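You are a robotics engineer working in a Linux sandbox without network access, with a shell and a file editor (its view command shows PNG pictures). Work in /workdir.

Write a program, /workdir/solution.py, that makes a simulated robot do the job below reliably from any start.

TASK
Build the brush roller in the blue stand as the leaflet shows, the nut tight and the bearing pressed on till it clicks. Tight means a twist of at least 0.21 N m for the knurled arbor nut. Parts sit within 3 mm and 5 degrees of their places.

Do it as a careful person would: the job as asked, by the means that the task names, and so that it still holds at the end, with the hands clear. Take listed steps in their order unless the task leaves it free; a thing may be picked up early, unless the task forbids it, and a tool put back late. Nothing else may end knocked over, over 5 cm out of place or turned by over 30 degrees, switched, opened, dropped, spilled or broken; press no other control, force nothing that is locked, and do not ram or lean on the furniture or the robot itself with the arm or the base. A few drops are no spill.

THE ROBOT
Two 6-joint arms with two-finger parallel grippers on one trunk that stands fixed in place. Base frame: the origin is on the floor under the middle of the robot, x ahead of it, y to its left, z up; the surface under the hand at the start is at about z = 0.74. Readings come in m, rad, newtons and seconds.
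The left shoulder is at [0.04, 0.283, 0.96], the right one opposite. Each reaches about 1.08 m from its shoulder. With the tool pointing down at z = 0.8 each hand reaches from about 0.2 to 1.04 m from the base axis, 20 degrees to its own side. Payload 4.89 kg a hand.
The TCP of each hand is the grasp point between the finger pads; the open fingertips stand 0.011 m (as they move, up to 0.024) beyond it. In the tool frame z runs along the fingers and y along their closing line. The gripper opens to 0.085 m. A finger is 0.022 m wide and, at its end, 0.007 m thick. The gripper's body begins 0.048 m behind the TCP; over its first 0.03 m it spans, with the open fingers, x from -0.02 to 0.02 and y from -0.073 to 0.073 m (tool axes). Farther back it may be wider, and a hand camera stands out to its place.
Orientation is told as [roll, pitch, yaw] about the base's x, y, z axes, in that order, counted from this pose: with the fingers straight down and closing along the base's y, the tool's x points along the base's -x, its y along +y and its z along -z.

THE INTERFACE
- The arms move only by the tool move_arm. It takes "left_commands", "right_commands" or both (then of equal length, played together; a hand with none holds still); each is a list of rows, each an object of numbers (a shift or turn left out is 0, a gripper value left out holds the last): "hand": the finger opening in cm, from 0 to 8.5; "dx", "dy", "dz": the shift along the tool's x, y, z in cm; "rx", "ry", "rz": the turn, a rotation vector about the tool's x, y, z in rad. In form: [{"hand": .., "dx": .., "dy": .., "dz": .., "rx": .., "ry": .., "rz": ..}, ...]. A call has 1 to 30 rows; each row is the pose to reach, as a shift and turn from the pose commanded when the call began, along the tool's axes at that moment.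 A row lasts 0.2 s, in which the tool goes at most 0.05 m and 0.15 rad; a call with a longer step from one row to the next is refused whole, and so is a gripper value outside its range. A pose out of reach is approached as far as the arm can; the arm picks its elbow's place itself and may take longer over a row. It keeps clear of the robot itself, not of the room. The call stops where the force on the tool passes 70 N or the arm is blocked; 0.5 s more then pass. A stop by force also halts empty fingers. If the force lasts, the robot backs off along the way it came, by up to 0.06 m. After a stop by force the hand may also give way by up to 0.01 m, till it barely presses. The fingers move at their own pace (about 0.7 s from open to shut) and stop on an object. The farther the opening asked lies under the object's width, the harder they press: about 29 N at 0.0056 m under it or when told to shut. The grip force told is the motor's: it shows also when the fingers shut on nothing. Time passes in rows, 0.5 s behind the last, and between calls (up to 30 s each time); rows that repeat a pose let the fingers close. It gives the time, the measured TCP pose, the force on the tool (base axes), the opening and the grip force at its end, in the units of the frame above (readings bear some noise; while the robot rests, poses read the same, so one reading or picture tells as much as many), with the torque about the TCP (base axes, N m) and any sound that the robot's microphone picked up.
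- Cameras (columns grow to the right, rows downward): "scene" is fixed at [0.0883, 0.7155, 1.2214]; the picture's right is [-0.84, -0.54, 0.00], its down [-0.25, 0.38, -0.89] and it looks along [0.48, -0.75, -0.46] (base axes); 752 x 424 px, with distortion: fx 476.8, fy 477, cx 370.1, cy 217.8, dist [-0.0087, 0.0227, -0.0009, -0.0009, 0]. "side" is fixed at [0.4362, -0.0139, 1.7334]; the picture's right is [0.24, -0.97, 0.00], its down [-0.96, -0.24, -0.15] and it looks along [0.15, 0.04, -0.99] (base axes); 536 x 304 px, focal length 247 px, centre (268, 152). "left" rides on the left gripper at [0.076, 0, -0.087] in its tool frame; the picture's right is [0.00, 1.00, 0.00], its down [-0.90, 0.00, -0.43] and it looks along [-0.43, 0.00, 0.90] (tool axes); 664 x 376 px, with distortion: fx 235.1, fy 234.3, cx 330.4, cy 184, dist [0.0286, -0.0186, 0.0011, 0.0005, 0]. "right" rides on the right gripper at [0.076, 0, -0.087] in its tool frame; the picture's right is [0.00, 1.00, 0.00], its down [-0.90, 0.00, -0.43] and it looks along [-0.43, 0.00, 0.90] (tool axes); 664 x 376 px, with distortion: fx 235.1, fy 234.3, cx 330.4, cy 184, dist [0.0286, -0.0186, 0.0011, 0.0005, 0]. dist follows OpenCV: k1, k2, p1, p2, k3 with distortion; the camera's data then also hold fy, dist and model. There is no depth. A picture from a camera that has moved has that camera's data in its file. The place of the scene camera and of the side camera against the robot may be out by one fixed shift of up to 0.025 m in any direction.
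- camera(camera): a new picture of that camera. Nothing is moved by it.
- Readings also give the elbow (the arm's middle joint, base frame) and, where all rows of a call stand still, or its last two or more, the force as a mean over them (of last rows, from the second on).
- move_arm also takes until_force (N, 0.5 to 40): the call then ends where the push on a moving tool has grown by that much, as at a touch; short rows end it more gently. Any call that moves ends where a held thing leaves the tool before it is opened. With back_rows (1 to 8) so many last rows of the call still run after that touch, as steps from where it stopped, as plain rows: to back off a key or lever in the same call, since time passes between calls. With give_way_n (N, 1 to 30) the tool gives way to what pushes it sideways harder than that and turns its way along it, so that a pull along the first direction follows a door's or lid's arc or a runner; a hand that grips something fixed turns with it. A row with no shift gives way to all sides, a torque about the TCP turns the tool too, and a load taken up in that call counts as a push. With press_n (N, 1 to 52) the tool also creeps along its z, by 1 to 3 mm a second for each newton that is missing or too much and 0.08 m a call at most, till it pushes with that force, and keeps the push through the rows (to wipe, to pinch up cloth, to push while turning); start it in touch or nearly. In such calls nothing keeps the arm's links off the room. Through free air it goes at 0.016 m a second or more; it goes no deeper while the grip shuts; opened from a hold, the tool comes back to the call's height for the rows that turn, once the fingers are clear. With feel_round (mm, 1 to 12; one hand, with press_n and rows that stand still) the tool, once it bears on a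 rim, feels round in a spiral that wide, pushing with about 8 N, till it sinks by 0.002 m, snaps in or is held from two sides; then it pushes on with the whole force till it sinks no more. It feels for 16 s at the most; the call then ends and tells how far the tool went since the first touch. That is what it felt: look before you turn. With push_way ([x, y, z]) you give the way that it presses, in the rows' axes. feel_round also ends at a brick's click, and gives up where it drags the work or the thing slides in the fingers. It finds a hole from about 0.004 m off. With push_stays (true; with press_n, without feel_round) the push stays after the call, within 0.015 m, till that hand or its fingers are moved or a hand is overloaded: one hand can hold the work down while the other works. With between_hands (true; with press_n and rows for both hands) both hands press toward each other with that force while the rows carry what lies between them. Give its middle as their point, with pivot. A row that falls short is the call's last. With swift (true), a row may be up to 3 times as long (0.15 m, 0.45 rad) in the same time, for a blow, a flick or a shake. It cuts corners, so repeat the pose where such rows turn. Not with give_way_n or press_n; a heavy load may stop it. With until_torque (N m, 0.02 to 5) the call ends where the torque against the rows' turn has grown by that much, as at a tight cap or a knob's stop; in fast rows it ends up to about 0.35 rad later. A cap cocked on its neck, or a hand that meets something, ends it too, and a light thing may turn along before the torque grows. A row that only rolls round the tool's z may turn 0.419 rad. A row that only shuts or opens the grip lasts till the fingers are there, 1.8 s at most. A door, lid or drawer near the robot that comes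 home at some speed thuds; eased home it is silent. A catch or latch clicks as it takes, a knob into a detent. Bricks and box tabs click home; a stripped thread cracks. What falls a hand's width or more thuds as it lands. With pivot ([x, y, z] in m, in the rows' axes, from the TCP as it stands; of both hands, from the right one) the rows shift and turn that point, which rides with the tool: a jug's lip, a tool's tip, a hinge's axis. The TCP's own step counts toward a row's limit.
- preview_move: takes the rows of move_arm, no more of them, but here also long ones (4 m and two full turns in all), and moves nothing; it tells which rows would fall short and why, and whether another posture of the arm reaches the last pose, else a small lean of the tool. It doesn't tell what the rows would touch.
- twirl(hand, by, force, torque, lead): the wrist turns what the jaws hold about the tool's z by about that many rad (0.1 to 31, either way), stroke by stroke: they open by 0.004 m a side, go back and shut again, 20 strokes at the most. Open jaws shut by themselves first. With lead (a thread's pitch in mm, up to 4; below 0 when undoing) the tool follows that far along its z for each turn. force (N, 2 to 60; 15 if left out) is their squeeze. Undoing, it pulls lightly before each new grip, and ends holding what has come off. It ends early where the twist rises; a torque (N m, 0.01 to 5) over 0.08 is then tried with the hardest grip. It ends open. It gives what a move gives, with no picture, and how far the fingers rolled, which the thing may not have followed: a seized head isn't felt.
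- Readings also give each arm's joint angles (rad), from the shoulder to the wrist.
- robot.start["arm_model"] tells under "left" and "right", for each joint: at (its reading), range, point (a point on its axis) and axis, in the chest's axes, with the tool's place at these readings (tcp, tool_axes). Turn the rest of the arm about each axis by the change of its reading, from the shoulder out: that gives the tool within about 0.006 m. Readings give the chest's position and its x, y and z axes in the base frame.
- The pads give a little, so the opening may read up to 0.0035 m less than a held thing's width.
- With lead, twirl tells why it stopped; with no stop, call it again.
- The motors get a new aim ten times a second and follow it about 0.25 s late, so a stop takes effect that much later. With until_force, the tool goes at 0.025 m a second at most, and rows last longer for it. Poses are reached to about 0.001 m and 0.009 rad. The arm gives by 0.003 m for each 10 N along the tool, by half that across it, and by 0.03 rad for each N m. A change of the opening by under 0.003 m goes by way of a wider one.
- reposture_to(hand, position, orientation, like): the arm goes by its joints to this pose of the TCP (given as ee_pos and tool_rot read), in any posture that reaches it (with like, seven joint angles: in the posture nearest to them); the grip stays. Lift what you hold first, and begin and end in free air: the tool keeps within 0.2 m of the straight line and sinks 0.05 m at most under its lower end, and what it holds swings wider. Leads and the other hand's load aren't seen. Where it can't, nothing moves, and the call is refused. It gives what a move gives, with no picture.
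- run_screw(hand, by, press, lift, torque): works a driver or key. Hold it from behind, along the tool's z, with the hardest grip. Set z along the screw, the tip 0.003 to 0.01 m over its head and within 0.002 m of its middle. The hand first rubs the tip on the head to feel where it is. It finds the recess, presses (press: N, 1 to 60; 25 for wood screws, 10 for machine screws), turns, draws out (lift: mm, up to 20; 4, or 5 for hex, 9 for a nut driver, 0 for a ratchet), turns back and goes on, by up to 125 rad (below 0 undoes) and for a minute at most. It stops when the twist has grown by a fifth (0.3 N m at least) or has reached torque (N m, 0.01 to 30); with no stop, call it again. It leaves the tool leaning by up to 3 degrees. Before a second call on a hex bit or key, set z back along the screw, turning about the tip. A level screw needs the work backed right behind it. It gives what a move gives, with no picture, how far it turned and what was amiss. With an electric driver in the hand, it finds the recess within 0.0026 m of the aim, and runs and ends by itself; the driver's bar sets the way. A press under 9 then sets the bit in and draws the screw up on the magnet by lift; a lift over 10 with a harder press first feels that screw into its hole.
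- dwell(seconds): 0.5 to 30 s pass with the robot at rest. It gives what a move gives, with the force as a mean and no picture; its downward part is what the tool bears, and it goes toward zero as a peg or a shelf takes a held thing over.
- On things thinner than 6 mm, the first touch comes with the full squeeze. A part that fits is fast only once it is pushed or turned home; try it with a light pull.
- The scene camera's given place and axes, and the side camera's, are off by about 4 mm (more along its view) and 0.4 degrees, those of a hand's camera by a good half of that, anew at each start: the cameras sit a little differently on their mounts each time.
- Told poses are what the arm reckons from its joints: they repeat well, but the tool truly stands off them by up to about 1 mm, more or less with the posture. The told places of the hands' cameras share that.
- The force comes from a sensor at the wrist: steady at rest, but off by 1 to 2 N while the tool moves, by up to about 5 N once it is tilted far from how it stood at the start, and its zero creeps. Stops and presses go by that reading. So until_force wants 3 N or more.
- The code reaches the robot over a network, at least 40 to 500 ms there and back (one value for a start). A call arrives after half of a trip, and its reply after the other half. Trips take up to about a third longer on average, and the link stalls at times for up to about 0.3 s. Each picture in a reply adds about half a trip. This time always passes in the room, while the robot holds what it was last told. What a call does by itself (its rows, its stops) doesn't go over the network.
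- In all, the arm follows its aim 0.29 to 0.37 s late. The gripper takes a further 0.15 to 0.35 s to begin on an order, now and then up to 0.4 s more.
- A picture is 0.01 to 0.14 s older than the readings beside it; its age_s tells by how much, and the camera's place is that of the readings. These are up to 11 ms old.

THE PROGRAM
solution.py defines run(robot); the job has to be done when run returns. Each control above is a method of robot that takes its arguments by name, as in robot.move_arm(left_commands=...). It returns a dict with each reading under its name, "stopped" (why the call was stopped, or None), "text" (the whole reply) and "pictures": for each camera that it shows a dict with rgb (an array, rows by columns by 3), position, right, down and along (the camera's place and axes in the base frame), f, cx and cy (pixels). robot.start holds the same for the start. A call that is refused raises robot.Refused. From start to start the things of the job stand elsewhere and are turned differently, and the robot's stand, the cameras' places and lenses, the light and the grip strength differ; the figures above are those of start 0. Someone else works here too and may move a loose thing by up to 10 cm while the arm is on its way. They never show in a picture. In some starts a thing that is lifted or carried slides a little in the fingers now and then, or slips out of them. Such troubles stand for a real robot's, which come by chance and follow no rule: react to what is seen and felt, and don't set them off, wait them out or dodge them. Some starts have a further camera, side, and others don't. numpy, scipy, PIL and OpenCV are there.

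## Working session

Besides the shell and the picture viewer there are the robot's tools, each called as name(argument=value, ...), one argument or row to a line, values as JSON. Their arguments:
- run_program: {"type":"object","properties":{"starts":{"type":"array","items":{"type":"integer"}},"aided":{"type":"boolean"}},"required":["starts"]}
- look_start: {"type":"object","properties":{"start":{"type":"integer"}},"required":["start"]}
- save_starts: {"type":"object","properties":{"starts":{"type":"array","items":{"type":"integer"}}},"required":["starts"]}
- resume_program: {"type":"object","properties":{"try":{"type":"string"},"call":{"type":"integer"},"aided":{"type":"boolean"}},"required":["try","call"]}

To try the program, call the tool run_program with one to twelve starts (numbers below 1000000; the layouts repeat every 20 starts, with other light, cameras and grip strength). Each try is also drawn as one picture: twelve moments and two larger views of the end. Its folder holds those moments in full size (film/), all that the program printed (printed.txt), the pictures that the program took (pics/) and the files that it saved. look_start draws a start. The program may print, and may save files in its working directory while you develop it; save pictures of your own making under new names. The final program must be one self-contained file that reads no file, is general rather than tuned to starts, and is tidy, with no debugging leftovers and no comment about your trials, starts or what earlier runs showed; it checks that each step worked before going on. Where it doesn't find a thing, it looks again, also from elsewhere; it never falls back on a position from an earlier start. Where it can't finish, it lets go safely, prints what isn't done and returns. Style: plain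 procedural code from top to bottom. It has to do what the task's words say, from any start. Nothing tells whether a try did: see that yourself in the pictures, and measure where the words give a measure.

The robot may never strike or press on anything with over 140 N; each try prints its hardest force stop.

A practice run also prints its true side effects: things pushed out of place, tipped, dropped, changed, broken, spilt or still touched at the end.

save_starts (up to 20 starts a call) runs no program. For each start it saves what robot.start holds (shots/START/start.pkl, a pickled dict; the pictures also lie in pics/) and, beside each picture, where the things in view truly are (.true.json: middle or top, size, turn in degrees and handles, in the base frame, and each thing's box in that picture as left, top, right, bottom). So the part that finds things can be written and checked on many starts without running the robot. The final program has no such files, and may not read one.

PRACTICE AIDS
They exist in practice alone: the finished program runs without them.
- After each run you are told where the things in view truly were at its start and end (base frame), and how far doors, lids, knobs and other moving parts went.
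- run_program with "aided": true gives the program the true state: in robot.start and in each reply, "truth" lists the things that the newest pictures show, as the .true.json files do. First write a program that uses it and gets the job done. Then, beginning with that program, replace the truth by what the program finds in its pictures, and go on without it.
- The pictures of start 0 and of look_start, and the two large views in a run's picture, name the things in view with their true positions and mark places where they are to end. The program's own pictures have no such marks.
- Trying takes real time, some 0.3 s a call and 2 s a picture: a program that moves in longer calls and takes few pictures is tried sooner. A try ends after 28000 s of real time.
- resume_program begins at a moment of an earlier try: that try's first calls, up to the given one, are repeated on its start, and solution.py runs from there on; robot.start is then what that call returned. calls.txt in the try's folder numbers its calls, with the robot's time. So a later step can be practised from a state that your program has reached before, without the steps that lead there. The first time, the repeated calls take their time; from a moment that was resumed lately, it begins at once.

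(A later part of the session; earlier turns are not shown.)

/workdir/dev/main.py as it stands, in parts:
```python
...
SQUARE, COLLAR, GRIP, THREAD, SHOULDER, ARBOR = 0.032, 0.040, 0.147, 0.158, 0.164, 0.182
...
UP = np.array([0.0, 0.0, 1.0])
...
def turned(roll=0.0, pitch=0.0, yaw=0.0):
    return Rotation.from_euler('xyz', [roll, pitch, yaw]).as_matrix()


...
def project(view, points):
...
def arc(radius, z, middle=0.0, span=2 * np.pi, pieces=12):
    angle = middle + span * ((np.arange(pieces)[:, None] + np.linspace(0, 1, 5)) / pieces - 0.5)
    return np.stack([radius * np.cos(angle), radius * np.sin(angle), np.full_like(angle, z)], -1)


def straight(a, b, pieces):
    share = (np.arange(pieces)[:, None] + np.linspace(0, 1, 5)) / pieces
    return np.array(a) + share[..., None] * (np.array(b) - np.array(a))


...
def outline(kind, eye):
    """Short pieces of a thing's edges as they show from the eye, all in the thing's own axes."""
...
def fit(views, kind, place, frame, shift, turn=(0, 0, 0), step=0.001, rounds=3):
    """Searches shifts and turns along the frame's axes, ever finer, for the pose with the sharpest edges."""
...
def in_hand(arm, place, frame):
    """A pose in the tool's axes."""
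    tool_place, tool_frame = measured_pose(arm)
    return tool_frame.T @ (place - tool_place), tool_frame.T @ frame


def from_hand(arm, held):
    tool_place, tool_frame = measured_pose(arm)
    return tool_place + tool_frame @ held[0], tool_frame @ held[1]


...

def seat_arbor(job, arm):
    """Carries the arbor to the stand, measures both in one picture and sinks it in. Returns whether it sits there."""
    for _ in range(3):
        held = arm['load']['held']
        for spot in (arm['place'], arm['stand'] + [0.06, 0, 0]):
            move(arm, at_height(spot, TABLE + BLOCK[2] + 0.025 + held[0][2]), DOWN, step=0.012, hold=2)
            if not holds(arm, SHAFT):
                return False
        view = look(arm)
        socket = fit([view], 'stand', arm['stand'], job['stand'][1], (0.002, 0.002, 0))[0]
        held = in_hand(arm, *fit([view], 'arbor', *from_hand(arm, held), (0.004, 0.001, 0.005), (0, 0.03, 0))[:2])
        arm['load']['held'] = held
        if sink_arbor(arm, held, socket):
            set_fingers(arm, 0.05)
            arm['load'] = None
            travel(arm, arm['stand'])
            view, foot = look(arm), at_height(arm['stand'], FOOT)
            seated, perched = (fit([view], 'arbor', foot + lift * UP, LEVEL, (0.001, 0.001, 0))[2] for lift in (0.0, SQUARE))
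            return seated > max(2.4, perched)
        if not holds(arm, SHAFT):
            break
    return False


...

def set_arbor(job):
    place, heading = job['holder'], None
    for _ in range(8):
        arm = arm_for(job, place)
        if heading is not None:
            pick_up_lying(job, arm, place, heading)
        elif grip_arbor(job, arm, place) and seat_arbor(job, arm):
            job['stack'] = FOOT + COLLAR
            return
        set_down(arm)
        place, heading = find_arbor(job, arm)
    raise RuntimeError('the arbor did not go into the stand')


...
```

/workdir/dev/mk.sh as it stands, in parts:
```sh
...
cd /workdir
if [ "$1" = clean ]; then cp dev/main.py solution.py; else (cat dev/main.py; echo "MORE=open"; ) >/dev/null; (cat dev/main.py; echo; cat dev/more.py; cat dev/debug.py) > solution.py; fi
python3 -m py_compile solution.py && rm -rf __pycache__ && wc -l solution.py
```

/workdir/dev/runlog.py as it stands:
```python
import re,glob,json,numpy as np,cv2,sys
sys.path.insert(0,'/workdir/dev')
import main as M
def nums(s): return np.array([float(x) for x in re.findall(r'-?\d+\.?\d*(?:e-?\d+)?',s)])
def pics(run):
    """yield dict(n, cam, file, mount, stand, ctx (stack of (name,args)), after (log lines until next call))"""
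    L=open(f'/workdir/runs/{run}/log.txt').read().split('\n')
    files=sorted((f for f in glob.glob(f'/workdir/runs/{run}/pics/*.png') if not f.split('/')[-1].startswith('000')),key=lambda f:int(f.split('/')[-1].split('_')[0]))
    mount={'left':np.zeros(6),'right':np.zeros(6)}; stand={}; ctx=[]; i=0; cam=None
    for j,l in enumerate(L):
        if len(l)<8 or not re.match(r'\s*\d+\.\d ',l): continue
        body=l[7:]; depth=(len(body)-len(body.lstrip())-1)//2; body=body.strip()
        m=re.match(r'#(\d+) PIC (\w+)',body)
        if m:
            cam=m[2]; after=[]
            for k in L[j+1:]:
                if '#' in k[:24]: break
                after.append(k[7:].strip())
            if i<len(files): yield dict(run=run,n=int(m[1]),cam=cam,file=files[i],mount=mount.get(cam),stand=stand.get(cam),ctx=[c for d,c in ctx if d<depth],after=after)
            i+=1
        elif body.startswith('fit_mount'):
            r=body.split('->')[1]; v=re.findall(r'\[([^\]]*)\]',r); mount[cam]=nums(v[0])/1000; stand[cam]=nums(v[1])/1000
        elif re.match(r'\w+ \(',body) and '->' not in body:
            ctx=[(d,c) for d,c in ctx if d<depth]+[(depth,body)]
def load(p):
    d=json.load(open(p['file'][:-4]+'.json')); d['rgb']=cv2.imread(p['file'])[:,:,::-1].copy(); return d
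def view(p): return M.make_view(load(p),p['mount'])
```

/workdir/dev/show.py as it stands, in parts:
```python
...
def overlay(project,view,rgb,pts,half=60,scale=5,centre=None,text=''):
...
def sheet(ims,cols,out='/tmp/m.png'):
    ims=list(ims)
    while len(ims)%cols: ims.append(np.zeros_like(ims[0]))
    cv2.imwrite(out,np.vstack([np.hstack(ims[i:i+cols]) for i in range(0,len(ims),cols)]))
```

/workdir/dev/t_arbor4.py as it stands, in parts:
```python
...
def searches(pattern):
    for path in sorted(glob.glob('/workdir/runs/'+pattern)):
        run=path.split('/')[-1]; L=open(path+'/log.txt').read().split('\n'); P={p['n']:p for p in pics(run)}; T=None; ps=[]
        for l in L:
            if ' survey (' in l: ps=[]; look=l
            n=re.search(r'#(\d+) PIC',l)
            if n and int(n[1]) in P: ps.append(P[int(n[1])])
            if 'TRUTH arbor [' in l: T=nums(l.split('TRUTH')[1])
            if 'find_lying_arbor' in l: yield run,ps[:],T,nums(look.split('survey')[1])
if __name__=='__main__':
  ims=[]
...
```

```bash
cd /workdir && cat > dev/t_seat2.py <<'EOF'
import sys,pickle,os; sys.path.insert(0,'/workdir/dev')
from runlog import *
def collect():
    out=[]
    for run in sorted(os.listdir('/workdir/runs')):
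        if run[:3] not in ('015','017','019','020','021'): continue
        L=open(f'/workdir/runs/{run}/log.txt').read().split('\n')
        for p in pics(run):
            a=p['after']
            st=[x for x in a if x.startswith('fit (') and 'stand' in x[:24]]; ar=[x for x in a if x.startswith('fit (') and 'arbor' in x[:24]]
            if not(st and ar) or not p['ctx'][-1].startswith(('seat_arbor','set_arbor')): continue
            j=next(i for i,l in enumerate(L) if '#%d PIC'%p['n'] in l)
            hand=nums(L[j-1].split(' F ')[0].split('move_')[1])
            T=[x for x in a if x.startswith('TRUTH arbor [')]
            # grip fit
            g=next(l for l in L[j::-1] if 'fit (' in l and 'arbor' in l)
            k=L.index(g)
            gh=[l for l in L[k:k+5] if ' w 15.' in l or ' w 16.' in l]
            out.append(dict(p=p,hand=hand,truth=nums(T[0]) if T else None,stand=nums(st[0].split('->')[1]),fit=nums(ar[0].split('->')[1]),grip=nums(g.split('->')[1]),griphand=nums(gh[0].split(' F ')[0].split('move_')[1]) if gh else None))
    return out
if __name__=='__main__':
    D=collect(); pickle.dump(D,open('/tmp/seat.pkl','wb'))
    np.set_printoptions(precision=1,suppress=True,linewidth=200)
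    for d in D: print(d['p']['run'],d['p']['cam'],d['hand'],d['truth'],d['fit'],d['grip'][:3],d['griphand'])
EOF
python3 dev/t_seat2.py
```

```text
015_start40 left [659.7  50.  962.2   0.    0.   -0.3] [  0.7   0.1   0.9 -79.    0.    0.8   1. ] [657.2  50.  813.6   0.    0.6  -0.5   4.7] [670.6 210.2 748. ] [670.6 209.7 894.5   0.    0.    0.2]
015_start41 left [709.8  99.8 961.1   0.   -0.1  -0.2] [  0.7   0.1   0.9 -78.    0.    0.8   1. ] [708.3 100.4 814.5   0.3   0.3   0.    5.1] [720.6 259.7 748. ] [720.2 260.1 895.1  -0.3   0.2  -0.2]
015_start42 left [710.6  99.5 961.7  -0.2   0.    0.1] [  0.7   0.1   0.9 -72.    0.    0.8   1. ] [708.4  99.  815.   -0.3   0.5  -0.    4.5] [721.3 259.6 748. ] [721.2 259.4 895.    0.1   0.2   0.1]
015_start43 left [659.5  49.9 960.9   0.3  -0.1  -0.1] [  0.7   0.1   0.9 -78.    1.    0.8   1. ] [660.5  50.5 814.    0.4   0.5   0.    4.5] [667.3 210.3 748. ] [667.9 210.4 894.5  -0.1   0.1  -0.1]
015_start44 left [710.3  -0.4 961.   -0.1   0.    0.1] [  0.7   0.    0.9 -78.    0.    0.8   1. ] [709.7  -0.4 812.7  -0.    0.3   0.    5. ] [721. 160. 748.] [720.7 160.  894.7  -0.1   0.    0.1]
015_start45 left [760.6  50.8 961.5  -0.1   0.1  -0.1] [  0.8   0.1   0.9 -78.    0.    0.8   1. ] [757.6  51.4 815.   -0.    0.8  -0.    4.8] [771. 211. 748.] [771.2 210.6 894.9  -0.1   0.1  -0.1]
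015_start50 left [711.7 -48.7 962.4  -0.4   0.1   0. ] [  0.7  -0.1   0.9 -78.    1.    0.8   1. ] [709.  -50.1 815.8  -0.5   0.8  -0.    4.7] [721.3 110.8 748. ] [721.1 110.6 894.9   0.1  -0.1   0. ]
017_start72 left [709.7 -49.7 962.3  -0.2   0.2   0.1] [  0.7  -0.1   0.9 -78.    1.    0.8   1. ] [706.4 -50.3 815.8  -0.3   1.   -0.    4.5] [720.2 110.1 748. ] [720.3 110.6 894.7   0.1  -0.1   0.1]
017_start73 left [709.9  99.6 961.9   0.1  -0.1  -0.3] [  0.7   0.1   0.9 -78.    0.    0.8   1. ] [706.9 100.3 815.    0.2   0.8  -0.4   4.8] [721.  259.9 748. ] [720.9 259.7 895.3  -0.1  -0.1   0.1]
017_start74 left [708.6  99.2 961.9   0.   -0.2  -0.1] [  0.7   0.1   0.9 -78.    0.    0.8   1. ] [707.3  98.6 814.5   0.    0.7  -0.5   5. ] [720.6 259.  748. ] [720.4 258.8 895.    0.   -0.2   0.4]
017_start75 left [658.6  49.8 961.9  -0.4   0.2  -0.1] [  0.7   0.    0.9 -78.    1.    0.8   1. ] [658.7  48.8 814.9  -0.6   1.   -0.5   4.5] [667. 210. 748.] [667.  210.  894.8   0.2   0.    0.4]
017_start76 left [710.3  -0.1 961.6  -0.1  -0.1  -0.2] [  0.7  -0.    0.9 -78.    0.    0.8   1. ] [711.6   1.  814.5  -0.    0.8  -0.    4.3] [717.  160.8 748. ] [717.  160.9 895.4  -0.1  -0.1  -0.2]
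017_start77 left [660.7  50.2 962.6   0.   -0.1  -0.2] [  0.7   0.1   0.9 -78.    0.    0.8   1. ] [658.2  50.4 815.7   0.    0.6   0.    4.7] [670.9 210.1 748. ] [670.9 210.1 895.2   0.   -0.2  -0.2]
017_start78 left [660.8 100.5 962.3  -0.1  -0.1   0.2] [  0.7   0.1   0.9 -78.    0.    0.8   1. ] [659.1 100.5 815.4  -0.1   0.8  -0.    4.9] [671.1 260.4 748. ] [670.6 260.4 895.2   0.   -0.1   0.2]
017_start79 left [659.7 150.  961.4   0.   -0.1   0. ] [  0.7   0.1   0.9 -78.    0.    0.8   1. ] [656.7 149.8 814.3   0.    1.1   0.    4.3] [670.1 310.4 748. ] [670.2 310.8 894.8   0.   -0.1   0. ]
017_start86 left [659.8  99.4 962.5  -0.2   0.    0.1] [  0.7   0.1   0.9 -78.    0.    0.8   1. ] [657.6  98.7 815.4  -0.3   0.8   0.1   4.2] [670.9 260.  748. ] [670.3 260.  895.2   0.2  -0.1   0. ]
017_start87 left [710.2  99.5 961.2  -0.2   0.   -0.1] [  0.7   0.1   0.9 -78.    0.    0.8   1. ] [711.2  99.1 814.8  -0.    0.8  -0.    3.7] [717.  259.4 748. ] [717.  259.7 895.   -0.2   0.   -0.1]
017_start89 left [710.   49.9 962.8  -0.2   0.   -0.3] [  0.7   0.1   0.9 -78.    0.    0.8   1. ] [709.4  48.5 815.5  -0.5   0.4  -0.5   4.8] [720.3 210.1 748. ] [720.3 209.6 895.3   0.3   0.    0.2]
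017_start91 left [659.7   0.2 962.2   0.1  -0.1   0.1] [  0.7   0.    0.9 -78.    0.    0.8   1. ] [657.7   0.  816.3  -0.    0.5  -0.    4.7] [671.1 159.9 748. ] [671.1 159.4 894.7   0.1  -0.1   0.1]
019_start80 left [659.8  50.  961.5  -0.3   0.    0. ] [  0.7   0.1   0.9 -78.    1.    0.8   1. ] [656.4  49.9 815.3  -0.3   1.1  -0.    4.1] [670.4 210.1 748. ] [670.4 210.5 894.5   0.   -0.3   0. ]
019_start81 left [710.4 100.4 961.   -0.1   0.1  -0.3] [  0.7   0.1   0.9 -78.    0.    0.8   1. ] [708.8 100.7 813.8   0.1   0.6  -0.5   4.1] [720.3 260.8 748. ] [720.1 261.1 894.8  -0.2   0.    0.2]
019_start82 left [710.4  99.6 963.2   0.   -0.1  -0.1] [  0.7   0.1   0.9 -78.    0.    0.8   1. ] [708.6  99.9 815.7  -0.    0.6  -0.    4. ] [720.  259.7 748. ] [719.8 259.3 895.9   0.   -0.1  -0.1]
019_start82 left [709.7  99.5 958.9   0.    0.1  -0.2] [  0.7   0.1   0.9 -78.    1.    0.8   1. ] [704.1  99.9 807.4   0.    2.1  -0.1   4.3] [708.6  99.9 815.7] [649.9  99.9 942.5   0.   -0.3  -0.1]
019_start83 left [661.5  50.9 962.5  -0.3   0.2   0.4] [  0.7   0.1   0.9 -77.    1.    0.8   1. ] [658.5  50.4 816.5  -0.4   1.1   0.6   4.3] [670.9 211.  748. ] [670.9 211.  894.7   0.1  -0.2  -0.2]
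019_start84 left [710.4  -0.6 961.5  -0.1   0.1   0.1] [  0.7  -0.    0.9 -78.    0.    0.8   1. ] [708.8  -0.5 814.6  -0.1   0.8  -0.    4.3] [721.1 160.3 748. ] [720.9 160.5 894.5   0.    0.1   0.1]
019_start85 left [759.4  50.3 961.5  -0.1   0.    0. ] [  0.8   0.1   0.9 -78.    0.    0.8   1. ] [760.7  49.7 815.3  -0.1   0.7  -0.    4.6] [767.  210.3 748. ] [766.9 210.  894.2   0.    0.    0. ]
019_start88 left [660.4  51.  961.8  -0.3   0.    0. ] [  0.7   0.1   0.9 -78.    0.    0.8   1. ] [658.   50.2 815.7  -0.3   0.7  -0.    5.3] [670.9 210.8 748. ] [670.8 210.4 894.9   0.    0.    0. ]
019_start90 left [710.6 -50.  961.7  -0.1  -0.1  -0.1] [  0.7  -0.1   0.9 -78.    0.    0.8   1. ] [707.3 -50.4 814.5   0.1   0.9   0.    4.2] [721.1 109.9 748. ] [721.  109.9 895.3  -0.2  -0.1  -0.1]
019_start92 left [710.4 -49.8 962.   -0.1   0.2   0. ] [  0.7  -0.1   0.9 -78.    1.    0.8   1. ] [707.1 -50.3 814.5  -0.2   1.2  -0.    5. ] [720.6 110.2 748. ] [720.5 110.5 895.5   0.1  -0.2   0. ]
019_start94 left [709.8  99.5 962.4   0.   -0.1   0. ] [  0.7   0.1   0.9 -78.    0.    0.8   1. ] [711.2  99.9 815.5   0.    0.7   0.    4.7] [716.6 259.6 748. ] [716.6 259.3 895.    0.   -0.1   0. ]
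019_start96 left [710.2  -0.3 962.1   0.1   0.2   0.1] [  0.7   0.    0.9 -78.    1.    0.8   1. ] [707.6   0.7 815.    0.2   0.9   0.1   4.8] [721.  160.8 748. ] [721.2 160.3 894.9  -0.1  -0.2   0.1]
019_start98 left [660.5 100.4 962.5  -0.4  -0.1   0.4] [  0.7   0.1   0.9 -77.    0.    0.8   1. ] [657.9  99.2 815.6  -0.5   0.8   0.5   4.8] [670.4 260.4 748. ] [670.2 259.9 894.9   0.1   0.   -0.1]
020_start61 left [709.1 100.9 961.4  -0.1   0.   -0.3] [  0.7   0.1   0.9 -80.    0.    0.8   1. ] [708.4 100.9 812.3   0.    1.1  -0.5   5. ] [709.1 145.2 742.1] [709.8 144.9 889.   -0.1   0.    0.2]
020_start62 left [710.3 100.3 962.4   0.    0.2   0. ] [  0.7   0.1   0.9 -83.    0.    0.8   1. ] [712.5 100.  813.3   0.   -0.2   0.    4.2] [713.1 192.6 742.6] [713.5 192.2 889.7   0.    0.2   0. ]
021_start60 left [661.3  50.9 962.2  -0.1   0.   -0.1] [  0.7   0.1   0.9 -79.    0.    0.8   1. ] [658.4  51.2 810.3   0.    1.9   0.    4.3] [665.8 126.9 744.1] [665.4 126.9 891.5  -0.1  -0.1  -0.1]
021_start61 left [710.4 100.7 961.7   0.    0.1   0.1] [   0.7    0.1    0.9 -179.     0.     0.8    1. ] [708.4 101.3 815.1   0.    0.8   0.5   4.9] [469.8 450.3 740.2] [469.7 450.6 886.9   0.    0.   -0.4]
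021_start62 left [710.   99.8 962.1   0.1   0.    0. ] [  0.7   0.1   0.9 -83.    0.    0.8   1. ] [707.6 100.5 815.   -0.    0.8  -0.    4.3] [717.1 191.  740.1] [717.  191.  887.5   0.1   0.    0. ]
021_start63 left [660.1  50.7 962.1   0.    0.   -0.1] [  0.7   0.1   0.9 -80.    0.    0.8   1. ] [658.7  50.4 814.1  -0.1   0.8  -0.5   4.7] [662.7 103.1 741.1] [662.8 102.8 887.9   0.1   0.1   0.4]
021_start64 right [710.3  -0.5 961.9   0.   -0.1   0. ] [  0.7   0.    0.9 -58.    0.    0.8   1. ] [706.1  -0.3 814.6   0.1   1.5   0.    4.3] [ 469.9 -450.1  740.4] [ 469.9 -450.2  887.3   -0.1   -0.1    0. ]
021_start65 left [760.7  50.5 961.4  -0.1   0.1   0. ] [  0.8   0.1   0.9 -79.    0.    0.8   1. ] [758.5  50.9 814.5  -0.1   0.8  -0.    4.2] [767.8 149.7 740.6] [767.9 149.6 887.3   0.    0.1   0. ]
021_start66 left [660.5 100.9 962.1   0.1   0.    0. ] [   0.7    0.1    0.9 -102.     0.     0.8    1. ] [657.6 100.8 814.7  -0.    1.1  -0.    4.5] [470.1 449.8 739.9] [469.7 449.3 887.    0.1  -0.2   0. ]
021_start67 left [708.8  99.  961.7   0.   -0.1  -0.4] [  0.7   0.1   0.9 -10.    0.    0.8   1. ] [706.8  99.1 814.8  -0.1   1.   -0.5   4.3] [470.4 450.3 740.3] [470.2 450.6 887.    0.1  -0.2   0.1]
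021_start68 left [660.5  50.6 963.2  -0.1   0.1   0.2] [  0.7   0.1   0.9 -83.    0.    0.8   1. ] [658.1  50.3 816.4   0.    0.4   0.5   4.7] [666.7 133.3 739.9] [667.1 133.9 887.7  -0.1   0.1  -0.3]
021_start70 right [710.  -50.8 962.1  -0.3   0.1  -0.4] [  0.7  -0.1   0.9 -84.    0.    0.8   1. ] [704.7 -51.9 813.7  -0.4   2.2  -0.5   4.6] [712.2 -21.1 741.1] [712.8 -21.8 888.1   0.1  -0.1   0.1]
021_start70 right [710.6 -51.8 960.3   0.    0.5  -0.3] [  0.7  -0.1   0.9 -80.    1.    0.8   1. ] [707.1 -52.3 812.   -0.1   1.3  -0.4   4.5] [704.7 -51.9 813.7] [649.4 -50.8 943.8  -0.1  -1.9   0.1]
021_start71 left [659.7   0.7 962.7  -0.1   0.    0.3] [  0.7   0.    0.9 -56.    0.    0.8   1. ] [657.4  -0.1 816.   -0.3   0.6   0.4   5. ] [469.3 448.9 739.8] [468.9 448.5 886.8   0.2  -0.1  -0.1]
```

```bash
cd /workdir && cat > dev/t_seat3.py <<'EOF'
import sys,pickle; sys.path.insert(0,'/workdir/dev')
from runlog import *; from show import *
D=pickle.load(open('/tmp/seat.pkl','rb'))
ims=[]
for d in D:
    if d['p']['run'] not in ('021_start60','021_start70','017_start79'): continue
    v=view(d['p']); rgb=load(d['p'])['rgb']; t=d['truth']
    foot=np.array([t[0],t[1],t[5]])
    pts=foot+M.outline('arbor',v['eye']-foot)
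    c=M.project(v,pts).reshape(-1,2).mean(0)
    ims.append(overlay(M.project,v,rgb,pts,half=(50,110),scale=4,text=d['p']['run']))
    print(t)
sheet(ims,4)
EOF
python3 dev/t_seat3.py
```

```text
[  0.659   0.15    0.906 -78.      0.      0.815   0.997]
[ 6.62e-01  5.00e-02  9.02e-01 -7.90e+01  0.00e+00  8.11e-01  9.93e-01]
[ 7.10e-01 -5.00e-02  9.05e-01 -8.40e+01  0.00e+00  8.14e-01  9.96e-01]
[ 7.11e-01 -5.10e-02  9.04e-01 -8.00e+01  1.00e+00  8.12e-01  9.95e-01]
```

View /tmp/m.png

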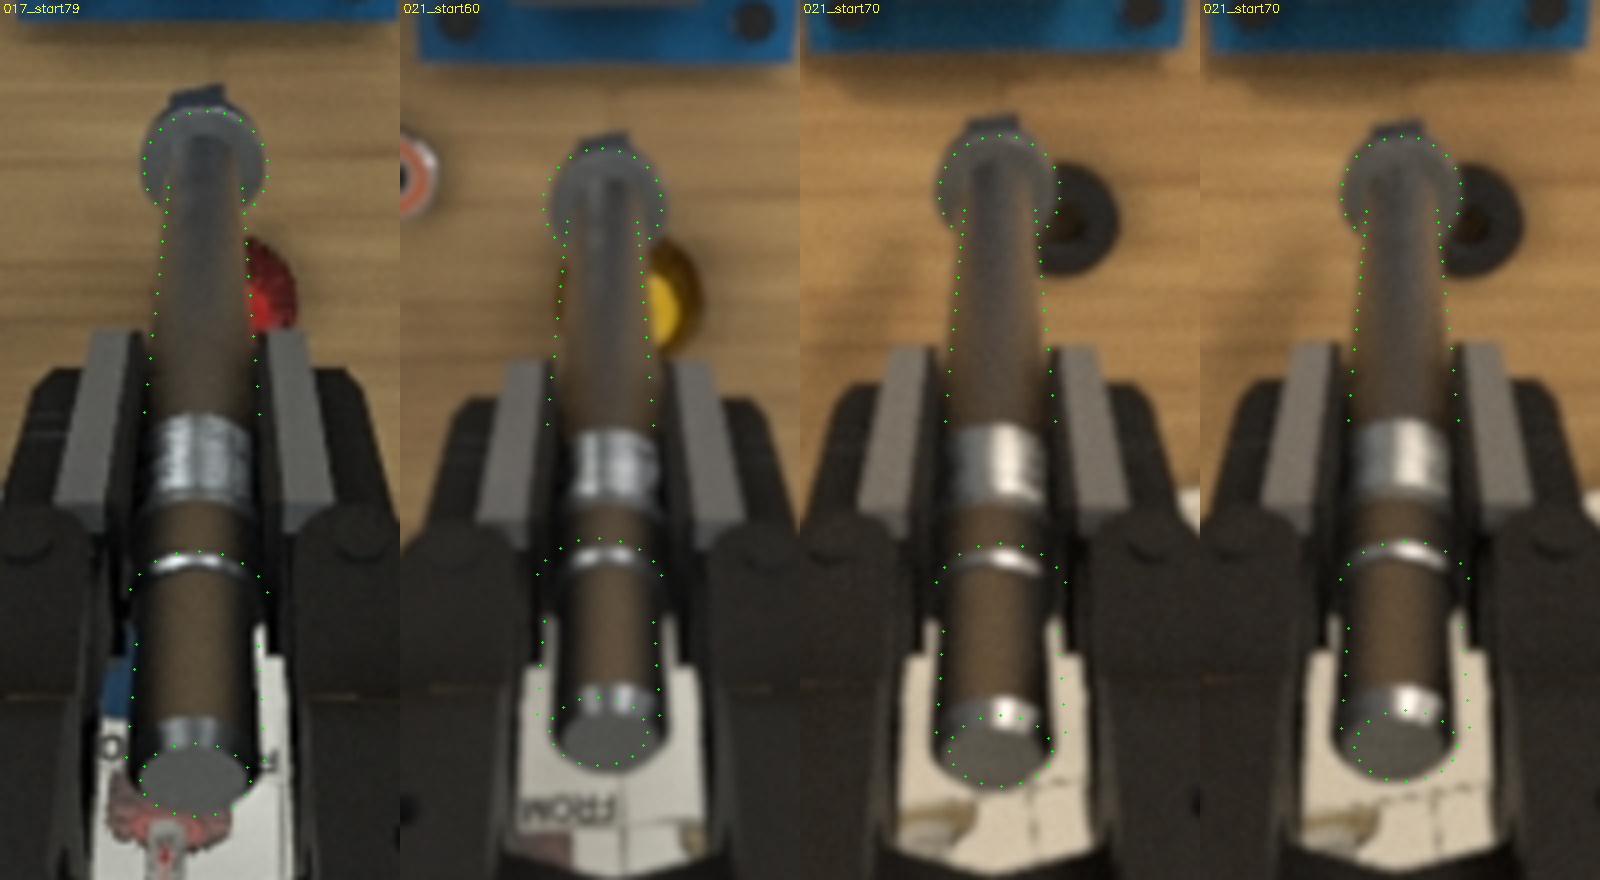

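```bash
cd /workdir && cat > dev/t_seat4.py <<'EOF'
import sys,pickle; sys.path.insert(0,'/workdir/dev')
from runlog import *
from multiprocessing import Pool
from main import *
np.set_printoptions(precision=1,suppress=True,linewidth=200)
D=[d for d in pickle.load(open('/tmp/seat.pkl','rb')) if d['truth'] is not None]
old=M.outline
def mk(var):
    def outline(kind,eye):
        if kind!='arbor' or var=='old': return old(kind,eye)
        facing=np.arctan2(eye[1],eye[0])
        lines=[arc(0.0138,COLLAR,facing,4.4,8),arc(0.0073,SHOULDER-0.001,facing,2.6,4),arc(0.0047,ARBOR,facing,pieces=8)]
        if var=='both': lines.append(arc(0.0138,SQUARE+0.0003,facing,2.4,5))
        if var=='both8': lines.append(arc(0.0138,SQUARE+0.0003,facing,2.8,8))
        if var=='low': lines[0]=arc(0.014,SQUARE+0.0003,facing,3.0,8)
        for side in turned(yaw=facing)[:,1]*[[1],[-1]]:
            lines.append(straight(0.0078*side+0.05*UP,0.0078*side+0.13*UP,6))
            lines.append(straight(0.006*side+0.168*UP,0.006*side+0.18*UP,2))
        return np.concatenate(lines)
    return outline
def one(d):
    v=view(d['p']); t=d['truth']; foot=np.array([t[0],t[1],t[5]])
    init=np.array([d['hand'][0]/1000,d['hand'][1]/1000,d['hand'][2]/1000-0.147])
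    R=turned(*np.radians(d['hand'][3:6]))
    out=[]
    for var in ('old','both','both8','low'):
        M.outline=mk(var)
        for turn in ((0,0.03,0),(0,0,0)):
            pl,fr,sh=M.fit([v],'arbor',init,R,(0.005,0.001,0.006),turn)
            out.append([*(1000*(pl-foot)),np.degrees(Rotation.from_matrix(fr).as_euler('xyz')[1]),sh])
    return np.array(out)
with Pool(8) as P: O=np.array(P.map(one,D))
names=[a+b for a in ('old','both','both8','low') for b in (' free',' fixed')]
for k,n in enumerate(names):
    print(f'{n:12s} mean',O[:,k].mean(0),'sd',O[:,k].std(0),'min',O[:,k].min(0),'max',O[:,k].max(0))
for d,o in zip(D,O): print(d['p']['run'],d['truth'][4],o[0],o[2],o[3],o[6],o[7])
EOF
nproc; time python3 dev/t_seat4.py
```

```text
2
old free     mean [-2.1  0.   0.2  0.9  4.5] sd [1.5 0.7 0.6 0.6 0.3] min [-5.7 -1.7 -0.8 -0.3  3.6] max [1.  1.7 3.  2.2 5.3]
old fixed    mean [-0.2  0.   0.8  0.   4.5] sd [0.9 0.7 0.7 0.1 0.3] min [-2.6 -1.7 -0.5 -0.2  3.5] max [1.6 1.7 2.9 0.5 5.2]
both free    mean [-1.9  0.   0.1  0.9  4.5] sd [0.8 0.7 0.6 0.3 0.3] min [-3.2 -1.7 -0.9 -0.1  3.5] max [0.9 1.7 2.5 1.5 5.2]
both fixed   mean [-0.2  0.   0.8  0.   4.3] sd [1.  0.7 0.8 0.1 0.3] min [-2.6 -1.7 -0.9 -0.2  3.5] max [1.8 1.7 2.9 0.5 5.1]
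both8 free   mean [-1.7  0.   0.2  0.8  4.4] sd [1.  0.7 0.6 0.4 0.3] min [-3.1 -1.7 -0.9 -0.3  3.4] max [1.4 1.7 2.5 1.5 5.2]
both8 fixed  mean [-0.1  0.   0.7  0.   4.3] sd [1.1 0.7 0.8 0.1 0.3] min [-2.6 -1.7 -0.9 -0.2  3.4] max [1.7 1.7 2.9 0.5 5.1]
low free     mean [-1.4  0.   0.1  0.7  4.5] sd [1.5 0.7 0.5 0.5 0.3] min [-3.3 -1.7 -1.2 -0.6  3.7] max [2.7 1.7 1.1 1.4 5.3]
low fixed    mean [0.5 0.  0.3 0.  4.5] sd [1.  0.7 0.8 0.1 0.3] min [-2.8 -1.7 -1.6 -0.2  3.7] max [2.  1.7 3.2 0.5 5.2]
015_start40 0.0 [-2.4  0.  -0.1  1.1  4.8] [-2.4  0.  -0.1  1.1  4.7] [0.1 0.  0.4 0.  4.6] [-2.4  0.  -0.1  1.1  4.7] [0.5 0.  0.2 0.  4.8]
015_start41 0.0 [-1.8 -0.3  0.5  0.3  5. ] [-2.1 -0.3  0.4  0.4  4.9] [-1.4 -0.3  1.1 -0.1  4.8] [-2.1 -0.3  0.4  0.4  4.9] [ 0.4 -0.3 -0.1 -0.1  4.9]
015_start42 0.0 [-1.6  0.2  0.   0.5  4.5] [-1.8  0.2 -0.2  0.7  4.5] [-1.5  0.2  1.3  0.   4.4] [-1.8  0.2 -0.2  0.7  4.5] [-1.3  0.2  1.   0.   4.5]
015_start43 1.0 [-0.8  0.2  0.2  0.2  4.4] [-1.7  0.2  0.   0.6  4.4] [-0.8  0.2  0.9 -0.1  4.3] [-1.9  0.2  0.   0.7  4.4] [-0.8  0.2  0.9 -0.1  4.3]
015_start44 0.0 [ 0.6 -0.7 -0.3  0.4  5. ] [-0.4 -0.7 -0.4  0.7  4.9] [ 0.6 -0.7  0.4  0.   4.8] [-0.4 -0.7 -0.4  0.7  5. ] [ 1.  -0.7  0.2  0.   4.9]
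015_start45 0.0 [-1.4  0.1  1.1  0.8  4.8] [-1.7  0.1  1.1  0.9  4.7] [-0.7  0.1  2.1  0.1  4.5] [-1.7  0.1  1.1  0.9  4.8] [1.3 0.1 0.6 0.1 4.7]
015_start50 1.0 [-1.1  0.3  0.9  0.9  4.7] [-1.2  0.3  0.9  0.9  4.6] [1.8 0.3 0.4 0.1 4.4] [-1.5  0.3  0.9  1.   4.6] [1.7 0.3 0.5 0.1 4.6]
017_start72 1.0 [-2.6  0.2  0.5  1.1  4.4] [-2.9  0.2  0.8  1.1  4.3] [0.4 0.2 0.4 0.2 4.2] [ 1.   0.2  1.1 -0.3  4.4] [0.6 0.2 0.3 0.2 4.4]
017_start73 0.0 [-2.1 -0.1  0.   0.8  4.8] [-2.4 -0.   0.   0.9  4.7] [ 0.2 -0.1  0.2 -0.1  4.5] [-2.1 -0.1  0.   0.8  4.7] [ 1.2 -0.1 -0.4 -0.1  4.6]
017_start74 0.0 [-2.1 -1.4 -0.7  0.9  5. ] [-2.4 -1.4 -0.8  1.   4.9] [ 0.8 -1.5 -0.3 -0.2  4.7] [-2.5 -1.4 -0.7  1.   5. ] [ 0.9 -1.5 -0.4 -0.2  4.9]
017_start75 1.0 [-2.1  0.1  0.1  0.9  4.4] [-2.7  0.1  0.   1.1  4.3] [-2.1  0.   1.6  0.2  4.2] [-3.2  0.1  0.   1.3  4.4] [-1.7  0.   1.3  0.2  4.2]
017_start76 0.0 [-0.9  1.7  0.8  0.5  4.4] [-1.8  1.7  0.8  0.8  4.2] [ 0.3  1.7  1.2 -0.1  4.2] [ 1.9  1.7  0.8 -0.5  4.4] [ 1.3  1.7  0.5 -0.1  4.4]
017_start77 0.0 [-2.   0.4  0.7  0.6  4.7] [-2.3  0.4  0.6  0.8  4.7] [ 0.7  0.4  0.4 -0.1  4.4] [-2.7  0.4  0.5  1.   4.7] [ 0.4  0.4  0.6 -0.1  4.5]
017_start78 0.0 [-0.9  0.5  0.7  0.7  4.9] [-0.9  0.5  0.7  0.7  4.8] [-0.2  0.5  2.  -0.1  4.7] [-1.   0.5  0.6  0.7  4.8] [ 0.2  0.5  1.6 -0.1  4.7]
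017_start79 0.0 [-5.2 -0.3 -0.1  1.9  4.2] [-2.3 -0.3 -0.9  1.2  4.3] [-1.6 -0.3  1.8 -0.1  4.1] [-2.6 -0.1 -0.9  1.3  4.3] [ 1.4 -0.2 -0.7 -0.1  4.2]
017_start86 0.0 [-4.5  0.2  0.2  2.   4.2] [-2.   0.2  0.3  1.1  4.2] [-0.1  0.2  1.4  0.   4. ] [-2.1  0.2  0.3  1.1  4.2] [ 1.8  0.2 -0.1  0.   4.1]
017_start87 0.0 [-1.7 -1.5 -0.2  0.8  3.6] [ 0.9 -1.4 -0.1 -0.1  3.5] [ 0.6 -1.5 -0.2  0.   3.5] [ 1.6 -1.4  0.1 -0.5  3.7] [ 1.4 -1.5 -0.7  0.   3.7]
017_start89 0.0 [-1.1 -0.7  0.2  0.7  4.9] [-1.4 -0.6  0.2  0.8  4.8] [-0.4 -0.7  1.2 -0.   4.7] [-1.6 -0.6  0.1  0.9  4.9] [-0.4 -0.7  1.2 -0.   4.7]
017_start91 0.0 [-1.1  0.3  0.3  0.7  4.7] [-1.9  0.3  0.3  1.   4.6] [ 1.4  0.3  0.3 -0.1  4.5] [-1.9  0.3  0.3  1.   4.7] [ 1.7  0.3  0.1 -0.1  4.6]
019_start80 1.0 [-2.4 -0.1  0.6  0.9  4.1] [-2.8 -0.2  0.3  1.2  4. ] [ 0.2 -0.1  0.7  0.   3.8] [-3.1 -0.1  0.4  1.2  4.1] [ 0.5 -0.1  0.6  0.   4. ]
019_start81 0.0 [-1.3  0.1  0.1  0.5  4.1] [-1.8  0.1 -0.2  0.8  4.1] [-1.3  0.1  1.   0.1  4. ] [-1.8  0.2 -0.3  0.8  4.1] [ 1.6  0.2 -1.2  0.1  4. ]
019_start82 0.0 [-2.2 -0.4  3.  -0.3  3.9] [-2.8 -0.2  2.5  0.1  4. ] [-2.6 -0.2  2.9 -0.1  3.9] [-2.9 -0.2  0.4  0.9  4. ] [-2.8 -0.4  3.2 -0.1  4. ]
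019_start82 1.0 [-3.2 -0.2  0.5  1.5  4.3] [-3.2 -0.2  0.5  1.5  4.3] [ 0.6 -0.2  0.9  0.1  4.1] [-2.3 -0.2  0.5  1.2  4.3] [ 0.7 -0.2  0.8  0.1  4.3]
019_start83 1.0 [-1.5  0.7  0.5  1.1  4.2] [-2.1  0.7  0.4  1.3  4.1] [-0.3  0.7  1.5  0.2  4. ] [ 2.   0.7  0.9 -0.3  4.2] [1.6 0.7 0.1 0.2 4.2]
019_start84 0.0 [-3.9  0.5 -0.4  1.7  4.3] [-1.3  0.5 -0.3  0.8  4.3] [-0.4  0.5  0.6  0.1  4.2] [-1.2  0.5 -0.3  0.7  4.4] [-0.4  0.5  0.6  0.1  4.3]
019_start85 0.0 [ 0.2 -0.4  0.5  0.1  4.5] [ 0.2 -0.4  0.5  0.1  4.4] [ 0.3 -0.4  0.6  0.   4.4] [ 1.4 -0.5 -1.2  0.4  4.4] [ 1.  -0.4  0.2  0.   4.6]
019_start88 0.0 [-0.8  0.2  0.7  0.6  5.3] [-1.2  0.2  0.7  0.7  5.2] [-0.4  0.2  1.7  0.   5.1] [-1.3  0.2  0.7  0.8  5.3] [-0.3  0.2  1.6  0.   5.2]
019_start90 0.0 [-0.5 -0.9  0.9  0.4  4. ] [-1.6 -0.8  0.7  0.8  4. ] [ 0.3 -0.9  1.5 -0.1  3.9] [-1.8 -0.9  0.5  1.   4.1] [ 1.3 -1.   0.6 -0.1  4. ]
019_start92 1.0 [-1.6  0.1 -0.2  1.   5. ] [-2.2  0.1 -0.2  1.2  4.9] [-1.4  0.2  1.6  0.2  4.7] [-2.4  0.1 -0.3  1.3  4.9] [ 1.2  0.1 -0.6  0.2  4.8]
019_start94 0.0 [-1.9 -0.1  0.4  0.7  4.7] [-2.1 -0.1  0.3  0.8  4.6] [-0.9 -0.2  1.5 -0.1  4.4] [-2.5 -0.1  0.3  1.   4.7] [ 0.6 -0.1  0.4 -0.1  4.6]
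019_start96 1.0 [-1.4  0.4 -0.1  1.   4.7] [-1.9  0.4 -0.1  1.2  4.6] [0.5 0.4 0.2 0.2 4.5] [ 1.6  0.4  0.1 -0.1  4.7] [ 1.   0.4 -0.1  0.2  4.7]
019_start98 0.0 [-5.5 -0.5 -0.4  1.9  4.8] [-2.6 -0.5 -0.4  1.   4.8] [-1.5 -0.4  1.2 -0.1  4.6] [-2.3 -0.5 -0.4  0.9  4.9] [ 1.  -0.5 -0.6 -0.1  4.7]
020_start61 0.0 [-5.7  0.7 -0.8  2.1  4.9] [-2.9  0.7 -0.8  1.2  4.8] [ 0.4  0.7 -0.6  0.   4.7] [-3.1  0.7 -0.8  1.3  4.9] [ 0.5  0.7 -0.7  0.   4.8]
020_start62 0.0 [-1.7  0.1 -0.3  0.7  4.2] [-3.   0.1 -0.5  1.2  4.2] [ 0.5  0.1 -0.9  0.2  4.1] [-2.5  0.1 -0.7  1.1  4.2] [ 1.1  0.1 -1.6  0.2  4.1]
021_start60 0.0 [-3.   1.  -0.6  1.7  4.2] [-0.7  1.  -0.5  0.9  4.2] [-0.   0.9  1.2  0.   4.1] [-0.7  1.  -0.6  0.9  4.3] [ 2.   1.  -0.5  0.   4.2]
021_start61 0.0 [-1.4  1.3  0.1  0.7  4.9] [-2.2  1.3  0.   1.   4.9] [ 1.3  1.3 -0.4  0.1  4.6] [-2.3  1.3  0.   1.1  5. ] [ 0.8  1.3 -0.1  0.1  4.8]
021_start62 0.0 [-1.4  0.7  0.8  0.5  4.3] [-2.1  0.7  0.5  0.8  4.3] [ 0.9  0.7 -0.   0.   4.1] [-2.   0.7  0.5  0.8  4.3] [-0.3  0.7  1.1  0.   4.2]
021_start63 0.0 [-1.6 -0.3  0.1  0.9  4.7] [-1.9 -0.3  0.1  1.   4.7] [-1.2 -0.3  2.1  0.   4.5] [-2.3 -0.3  0.1  1.1  4.7] [ 1.1 -0.3  0.1  0.   4.6]
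021_start64 0.0 [-4.1 -0.4 -0.4  1.6  4.3] [-1.9 -0.4 -0.3  0.8  4.2] [ 0.5 -0.4 -0.1 -0.1  4.1] [-1.1 -0.4 -0.3  0.6  4.3] [-0.  -0.4  0.3 -0.1  4.2]
021_start65 0.0 [ 1.   0.9  0.6 -0.1  4.1] [-1.7  0.9  0.5  0.9  4.1] [1.  0.9 0.2 0.1 4. ] [-2.4  0.9  0.6  1.   4.2] [0.7 0.9 0.4 0.1 4.1]
021_start66 0.0 [-0.7  0.1 -0.3  0.6  4.7] [-1.2  0.1 -0.3  0.8  4.6] [-0.4  0.1  0.8  0.   4.5] [ 2.7  0.  -0.3 -0.5  4.5] [ 1.2  0.1 -0.3  0.   4.5]
021_start67 0.0 [-2.2 -0.5 -0.1  1.   4.3] [-2.2 -0.5 -0.1  1.   4.2] [ 0.7 -0.6  0.1 -0.1  4.1] [-3.3 -0.5 -0.3  1.4  4.4] [ 0.1 -0.6  0.6 -0.1  4.3]
021_start68 0.0 [-0.9  0.1 -0.1  0.6  4.7] [-1.3  0.1 -0.1  0.7  4.6] [-0.6  0.   0.8  0.1  4.6] [-1.3  0.1 -0.2  0.7  4.7] [0.2 0.2 0.1 0.1 4.6]
021_start70 0.0 [-5.5 -1.7 -0.3  2.2  4.7] [-2.9 -1.7 -0.2  1.3  4.6] [-1.3 -1.7  1.6  0.1  4.4] [-2.3 -1.7 -0.1  1.1  4.6] [ 0.3 -1.7  0.2  0.1  4.5]
021_start70 1.0 [-3.5 -0.9 -0.1  1.3  4.6] [-0.7 -0.9  0.3  0.2  4.5] [-1.  -0.9 -0.3  0.5  4.5] [-1.  -1.   0.2  0.3  4.6] [-1.1 -1.  -0.2  0.5  4.6]
021_start71 0.0 [-3.6  0.6  0.   1.   4.9] [-2.7  0.6  0.   0.7  4.8] [-1.6  0.6  0.7  0.   4.7] [ 0.7  0.6  0.4 -0.6  4.8] [-0.6  0.6  0.   0.   4.8]
real	0m26.567s
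user	0m48.488s
sys	0m3.683s
```

```bash
cd /workdir && python3 - <<'EOF'
s=open('dev/main.py').read()
old="""        held = in_hand(arm, *fit([view], 'arbor', *from_hand(arm, held), (0.004, 0.001, 0.005), (0, 0.03, 0))[:2])
        arm['load']['held'] = held
"""
new="""        *steady, sharpness = fit([view], 'arbor', *from_hand(arm, held), (0.004, 0.001, 0.008))
        foot, tilted, best = fit([view], 'arbor', *steady, (0.012, 0, 0.003), (0, 0.08, 0))
        held = in_hand(arm, *((foot + [0.002, 0, 0], tilted @ turned(pitch=-0.015)) if best > 1.1 * sharpness else steady))
        arm['load']['held'] = held
"""
assert old in s
open('dev/main.py','w').write(s.replace(old,new))
EOF
cat > dev/t_seat5.py <<'EOF'
import sys,pickle,time; sys.path.insert(0,'/workdir/dev')
from runlog import *
from main import *
np.set_printoptions(precision=1,suppress=True,linewidth=200)
D=[d for d in pickle.load(open('/tmp/seat.pkl','rb')) if d['truth'] is not None]
E=[]
for d in D:
    v=view(d['p']); t=d['truth']; foot=np.array([t[0],t[1],t[5]])
    init=np.array([d['hand'][0]/1000-0.001,d['hand'][1]/1000,d['hand'][2]/1000-0.147])
    R=turned(*np.radians(d['hand'][3:6])); t0=time.time()
    *steady,sh=fit([v],'arbor',init,R,(0.004,0.001,0.008))
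    f,tl,best=fit([v],'arbor',*steady,(0.012,0,0.003),(0,0.08,0))
    E.append(1000*(steady[0]-foot))
    print(d['p']['run'],1000*(steady[0]-foot),1000*(f-foot),'%.1f ratio %.2f'%(np.degrees(Rotation.from_matrix(tl).as_euler('xyz')[1]),best/sh),'%.1fs'%(time.time()-t0))
print(np.mean(E,0),np.std(E,0))
EOF
python3 dev/t_seat5.py
```

```text
015_start40 [ 0.  -0.   0.5] [-2.4  0.  -0.1] 1.1 ratio 1.04 0.1s
015_start41 [-1.3 -0.3  1. ] [-1.6 -0.3  0.5] 0.2 ratio 1.01 0.1s
015_start42 [-1.3  0.2  1. ] [-1.8  0.2 -0.1] 0.6 ratio 1.01 0.1s
015_start43 [-0.7  0.2  0.8] [-1.3  0.2  0.1] 0.4 ratio 1.01 0.1s
015_start44 [ 1.1 -0.7  0.1] [ 0.9 -0.7 -0.4] 0.3 ratio 1.00 0.1s
015_start45 [-0.4  0.1  1.8] [-1.3  0.1  1.1] 0.7 ratio 1.02 0.1s
015_start50 [1.3 0.3 0.9] [-1.1  0.3  0.7] 0.9 ratio 1.04 0.1s
017_start72 [-1.8  0.2  2.3] [-2.5  0.2  0.9] 1.0 ratio 1.04 0.1s
017_start73 [-0.1 -0.1  0.5] [-2.1 -0.1  0. ] 0.8 ratio 1.04 0.1s
017_start74 [ 0.7 -1.5 -0.2] [-2.1 -1.5 -0.7] 0.9 ratio 1.03 0.1s
017_start75 [-1.2  0.1  0.9] [-2.3  0.1  0. ] 1.0 ratio 1.02 0.1s
017_start76 [-0.   1.7  1.4] [-0.9  1.7  0.8] 0.5 ratio 1.01 0.1s
017_start77 [0.4 0.4 0.6] [-2.   0.4  0.7] 0.6 ratio 1.03 0.1s
017_start78 [0.2 0.5 1.6] [-0.8  0.5  0.7] 0.6 ratio 1.03 0.1s
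017_start79 [-1.4 -0.3  1.7] [-2.1 -0.3 -0.8] 1.1 ratio 1.03 0.1s
017_start86 [-0.1  0.2  1.4] [-1.8  0.2  0.4] 1.0 ratio 1.02 0.1s
017_start87 [-0.5 -1.5  0.5] [-1.7 -1.5 -0.2] 0.8 ratio 1.02 0.1s
017_start89 [-0.  -0.7  0.9] [-1.1 -0.7  0.4] 0.6 ratio 1.01 0.1s
017_start91 [1.1 0.3 0.5] [-1.   0.3  0.3] 0.7 ratio 1.02 0.1s
019_start80 [-1.  -0.2  1.6] [-2.3 -0.2  0.6] 0.9 ratio 1.04 0.1s
019_start81 [-0.6  0.1  0.4] [-1.5  0.1 -0.1] 0.6 ratio 1.00 0.1s
019_start82 [-2.6 -0.2  2.9] [-2.5 -0.2  1.8] 0.3 ratio 1.01 0.1s
019_start82 [ 0.7 -0.2  0.8] [-3.3 -0.2  0.1] 1.7 ratio 1.02 0.1s
019_start83 [-0.5  0.7  1.7] [-1.5  0.7  0.4] 1.1 ratio 1.03 0.1s
019_start84 [0.1 0.5 0.3] [-0.8  0.5 -0.3] 0.6 ratio 1.01 0.1s
019_start85 [ 0.2 -0.4  0.7] [ 0.1 -0.4  0.5] 0.2 ratio 1.00 0.1s
019_start88 [-0.   0.2  1.5] [-1.2  0.2  0.8] 0.7 ratio 1.02 0.1s
019_start90 [ 0.2 -0.9  1.6] [-1.6 -0.9  0.7] 0.8 ratio 1.01 0.1s
019_start92 [-1.2  0.2  1.4] [-1.7  0.2  0. ] 0.9 ratio 1.02 0.1s
019_start94 [-0.3 -0.2  1.1] [-2.3 -0.2  0.5] 0.8 ratio 1.02 0.1s
019_start96 [0.5 0.4 0.2] [-0.8  0.4  0.1] 0.7 ratio 1.02 0.1s
019_start98 [-0.7 -0.5  0.6] [-5.5 -0.5 -0.5] 2.0 ratio 1.03 0.1s
020_start61 [ 0.3  0.7 -0.5] [-2.3  0.7 -0.8] 1.0 ratio 1.03 0.1s
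020_start62 [ 0.2 -0.  -0.6] [ 0.5 -0.   0.2] -0.2 ratio 1.00 0.1s
021_start60 [0.4 0.9 0.9] [-3.8  0.9 -0.7] 2.0 ratio 1.03 0.1s
021_start61 [0.4 1.3 0.3] [-1.5  1.3  0. ] 0.8 ratio 1.03 0.1s
021_start62 [-0.3  0.7  1.1] [-1.4  0.7  0.7] 0.6 ratio 1.01 0.1s
021_start63 [-0.9 -0.2  1.8] [-1.6 -0.2  0.1] 0.9 ratio 1.01 0.1s
021_start64 [ 0.5 -0.4 -0.1] [-4.1 -0.4 -0.4] 1.6 ratio 1.02 0.1s
021_start65 [0.7 0.9 0.4] [1.  0.9 0.6] -0.1 ratio 1.00 0.1s
021_start66 [-0.1  0.1  0.5] [-0.8  0.1 -0.3] 0.7 ratio 1.02 0.1s
021_start67 [ 0.2 -0.7  0.5] [-6.1 -0.6 -0.3] 2.3 ratio 1.02 0.1s
021_start68 [ 0.6  0.2 -0.2] [-0.9  0.2 -0. ] 0.5 ratio 1.02 0.1s
021_start70 [-0.9 -1.7  1.2] [-5.1 -1.7 -0.2] 2.1 ratio 1.03 0.1s
021_start70 [-1.1 -0.9 -0.1] [-3.5 -0.9 -0.1] 1.3 ratio 1.02 0.1s
021_start71 [-1.6  0.6  0.7] [-2.7  0.6  0. ] 0.7 ratio 1.02 0.1s
[-0.2  0.   0.8] [0.8 0.7 0.7]
```

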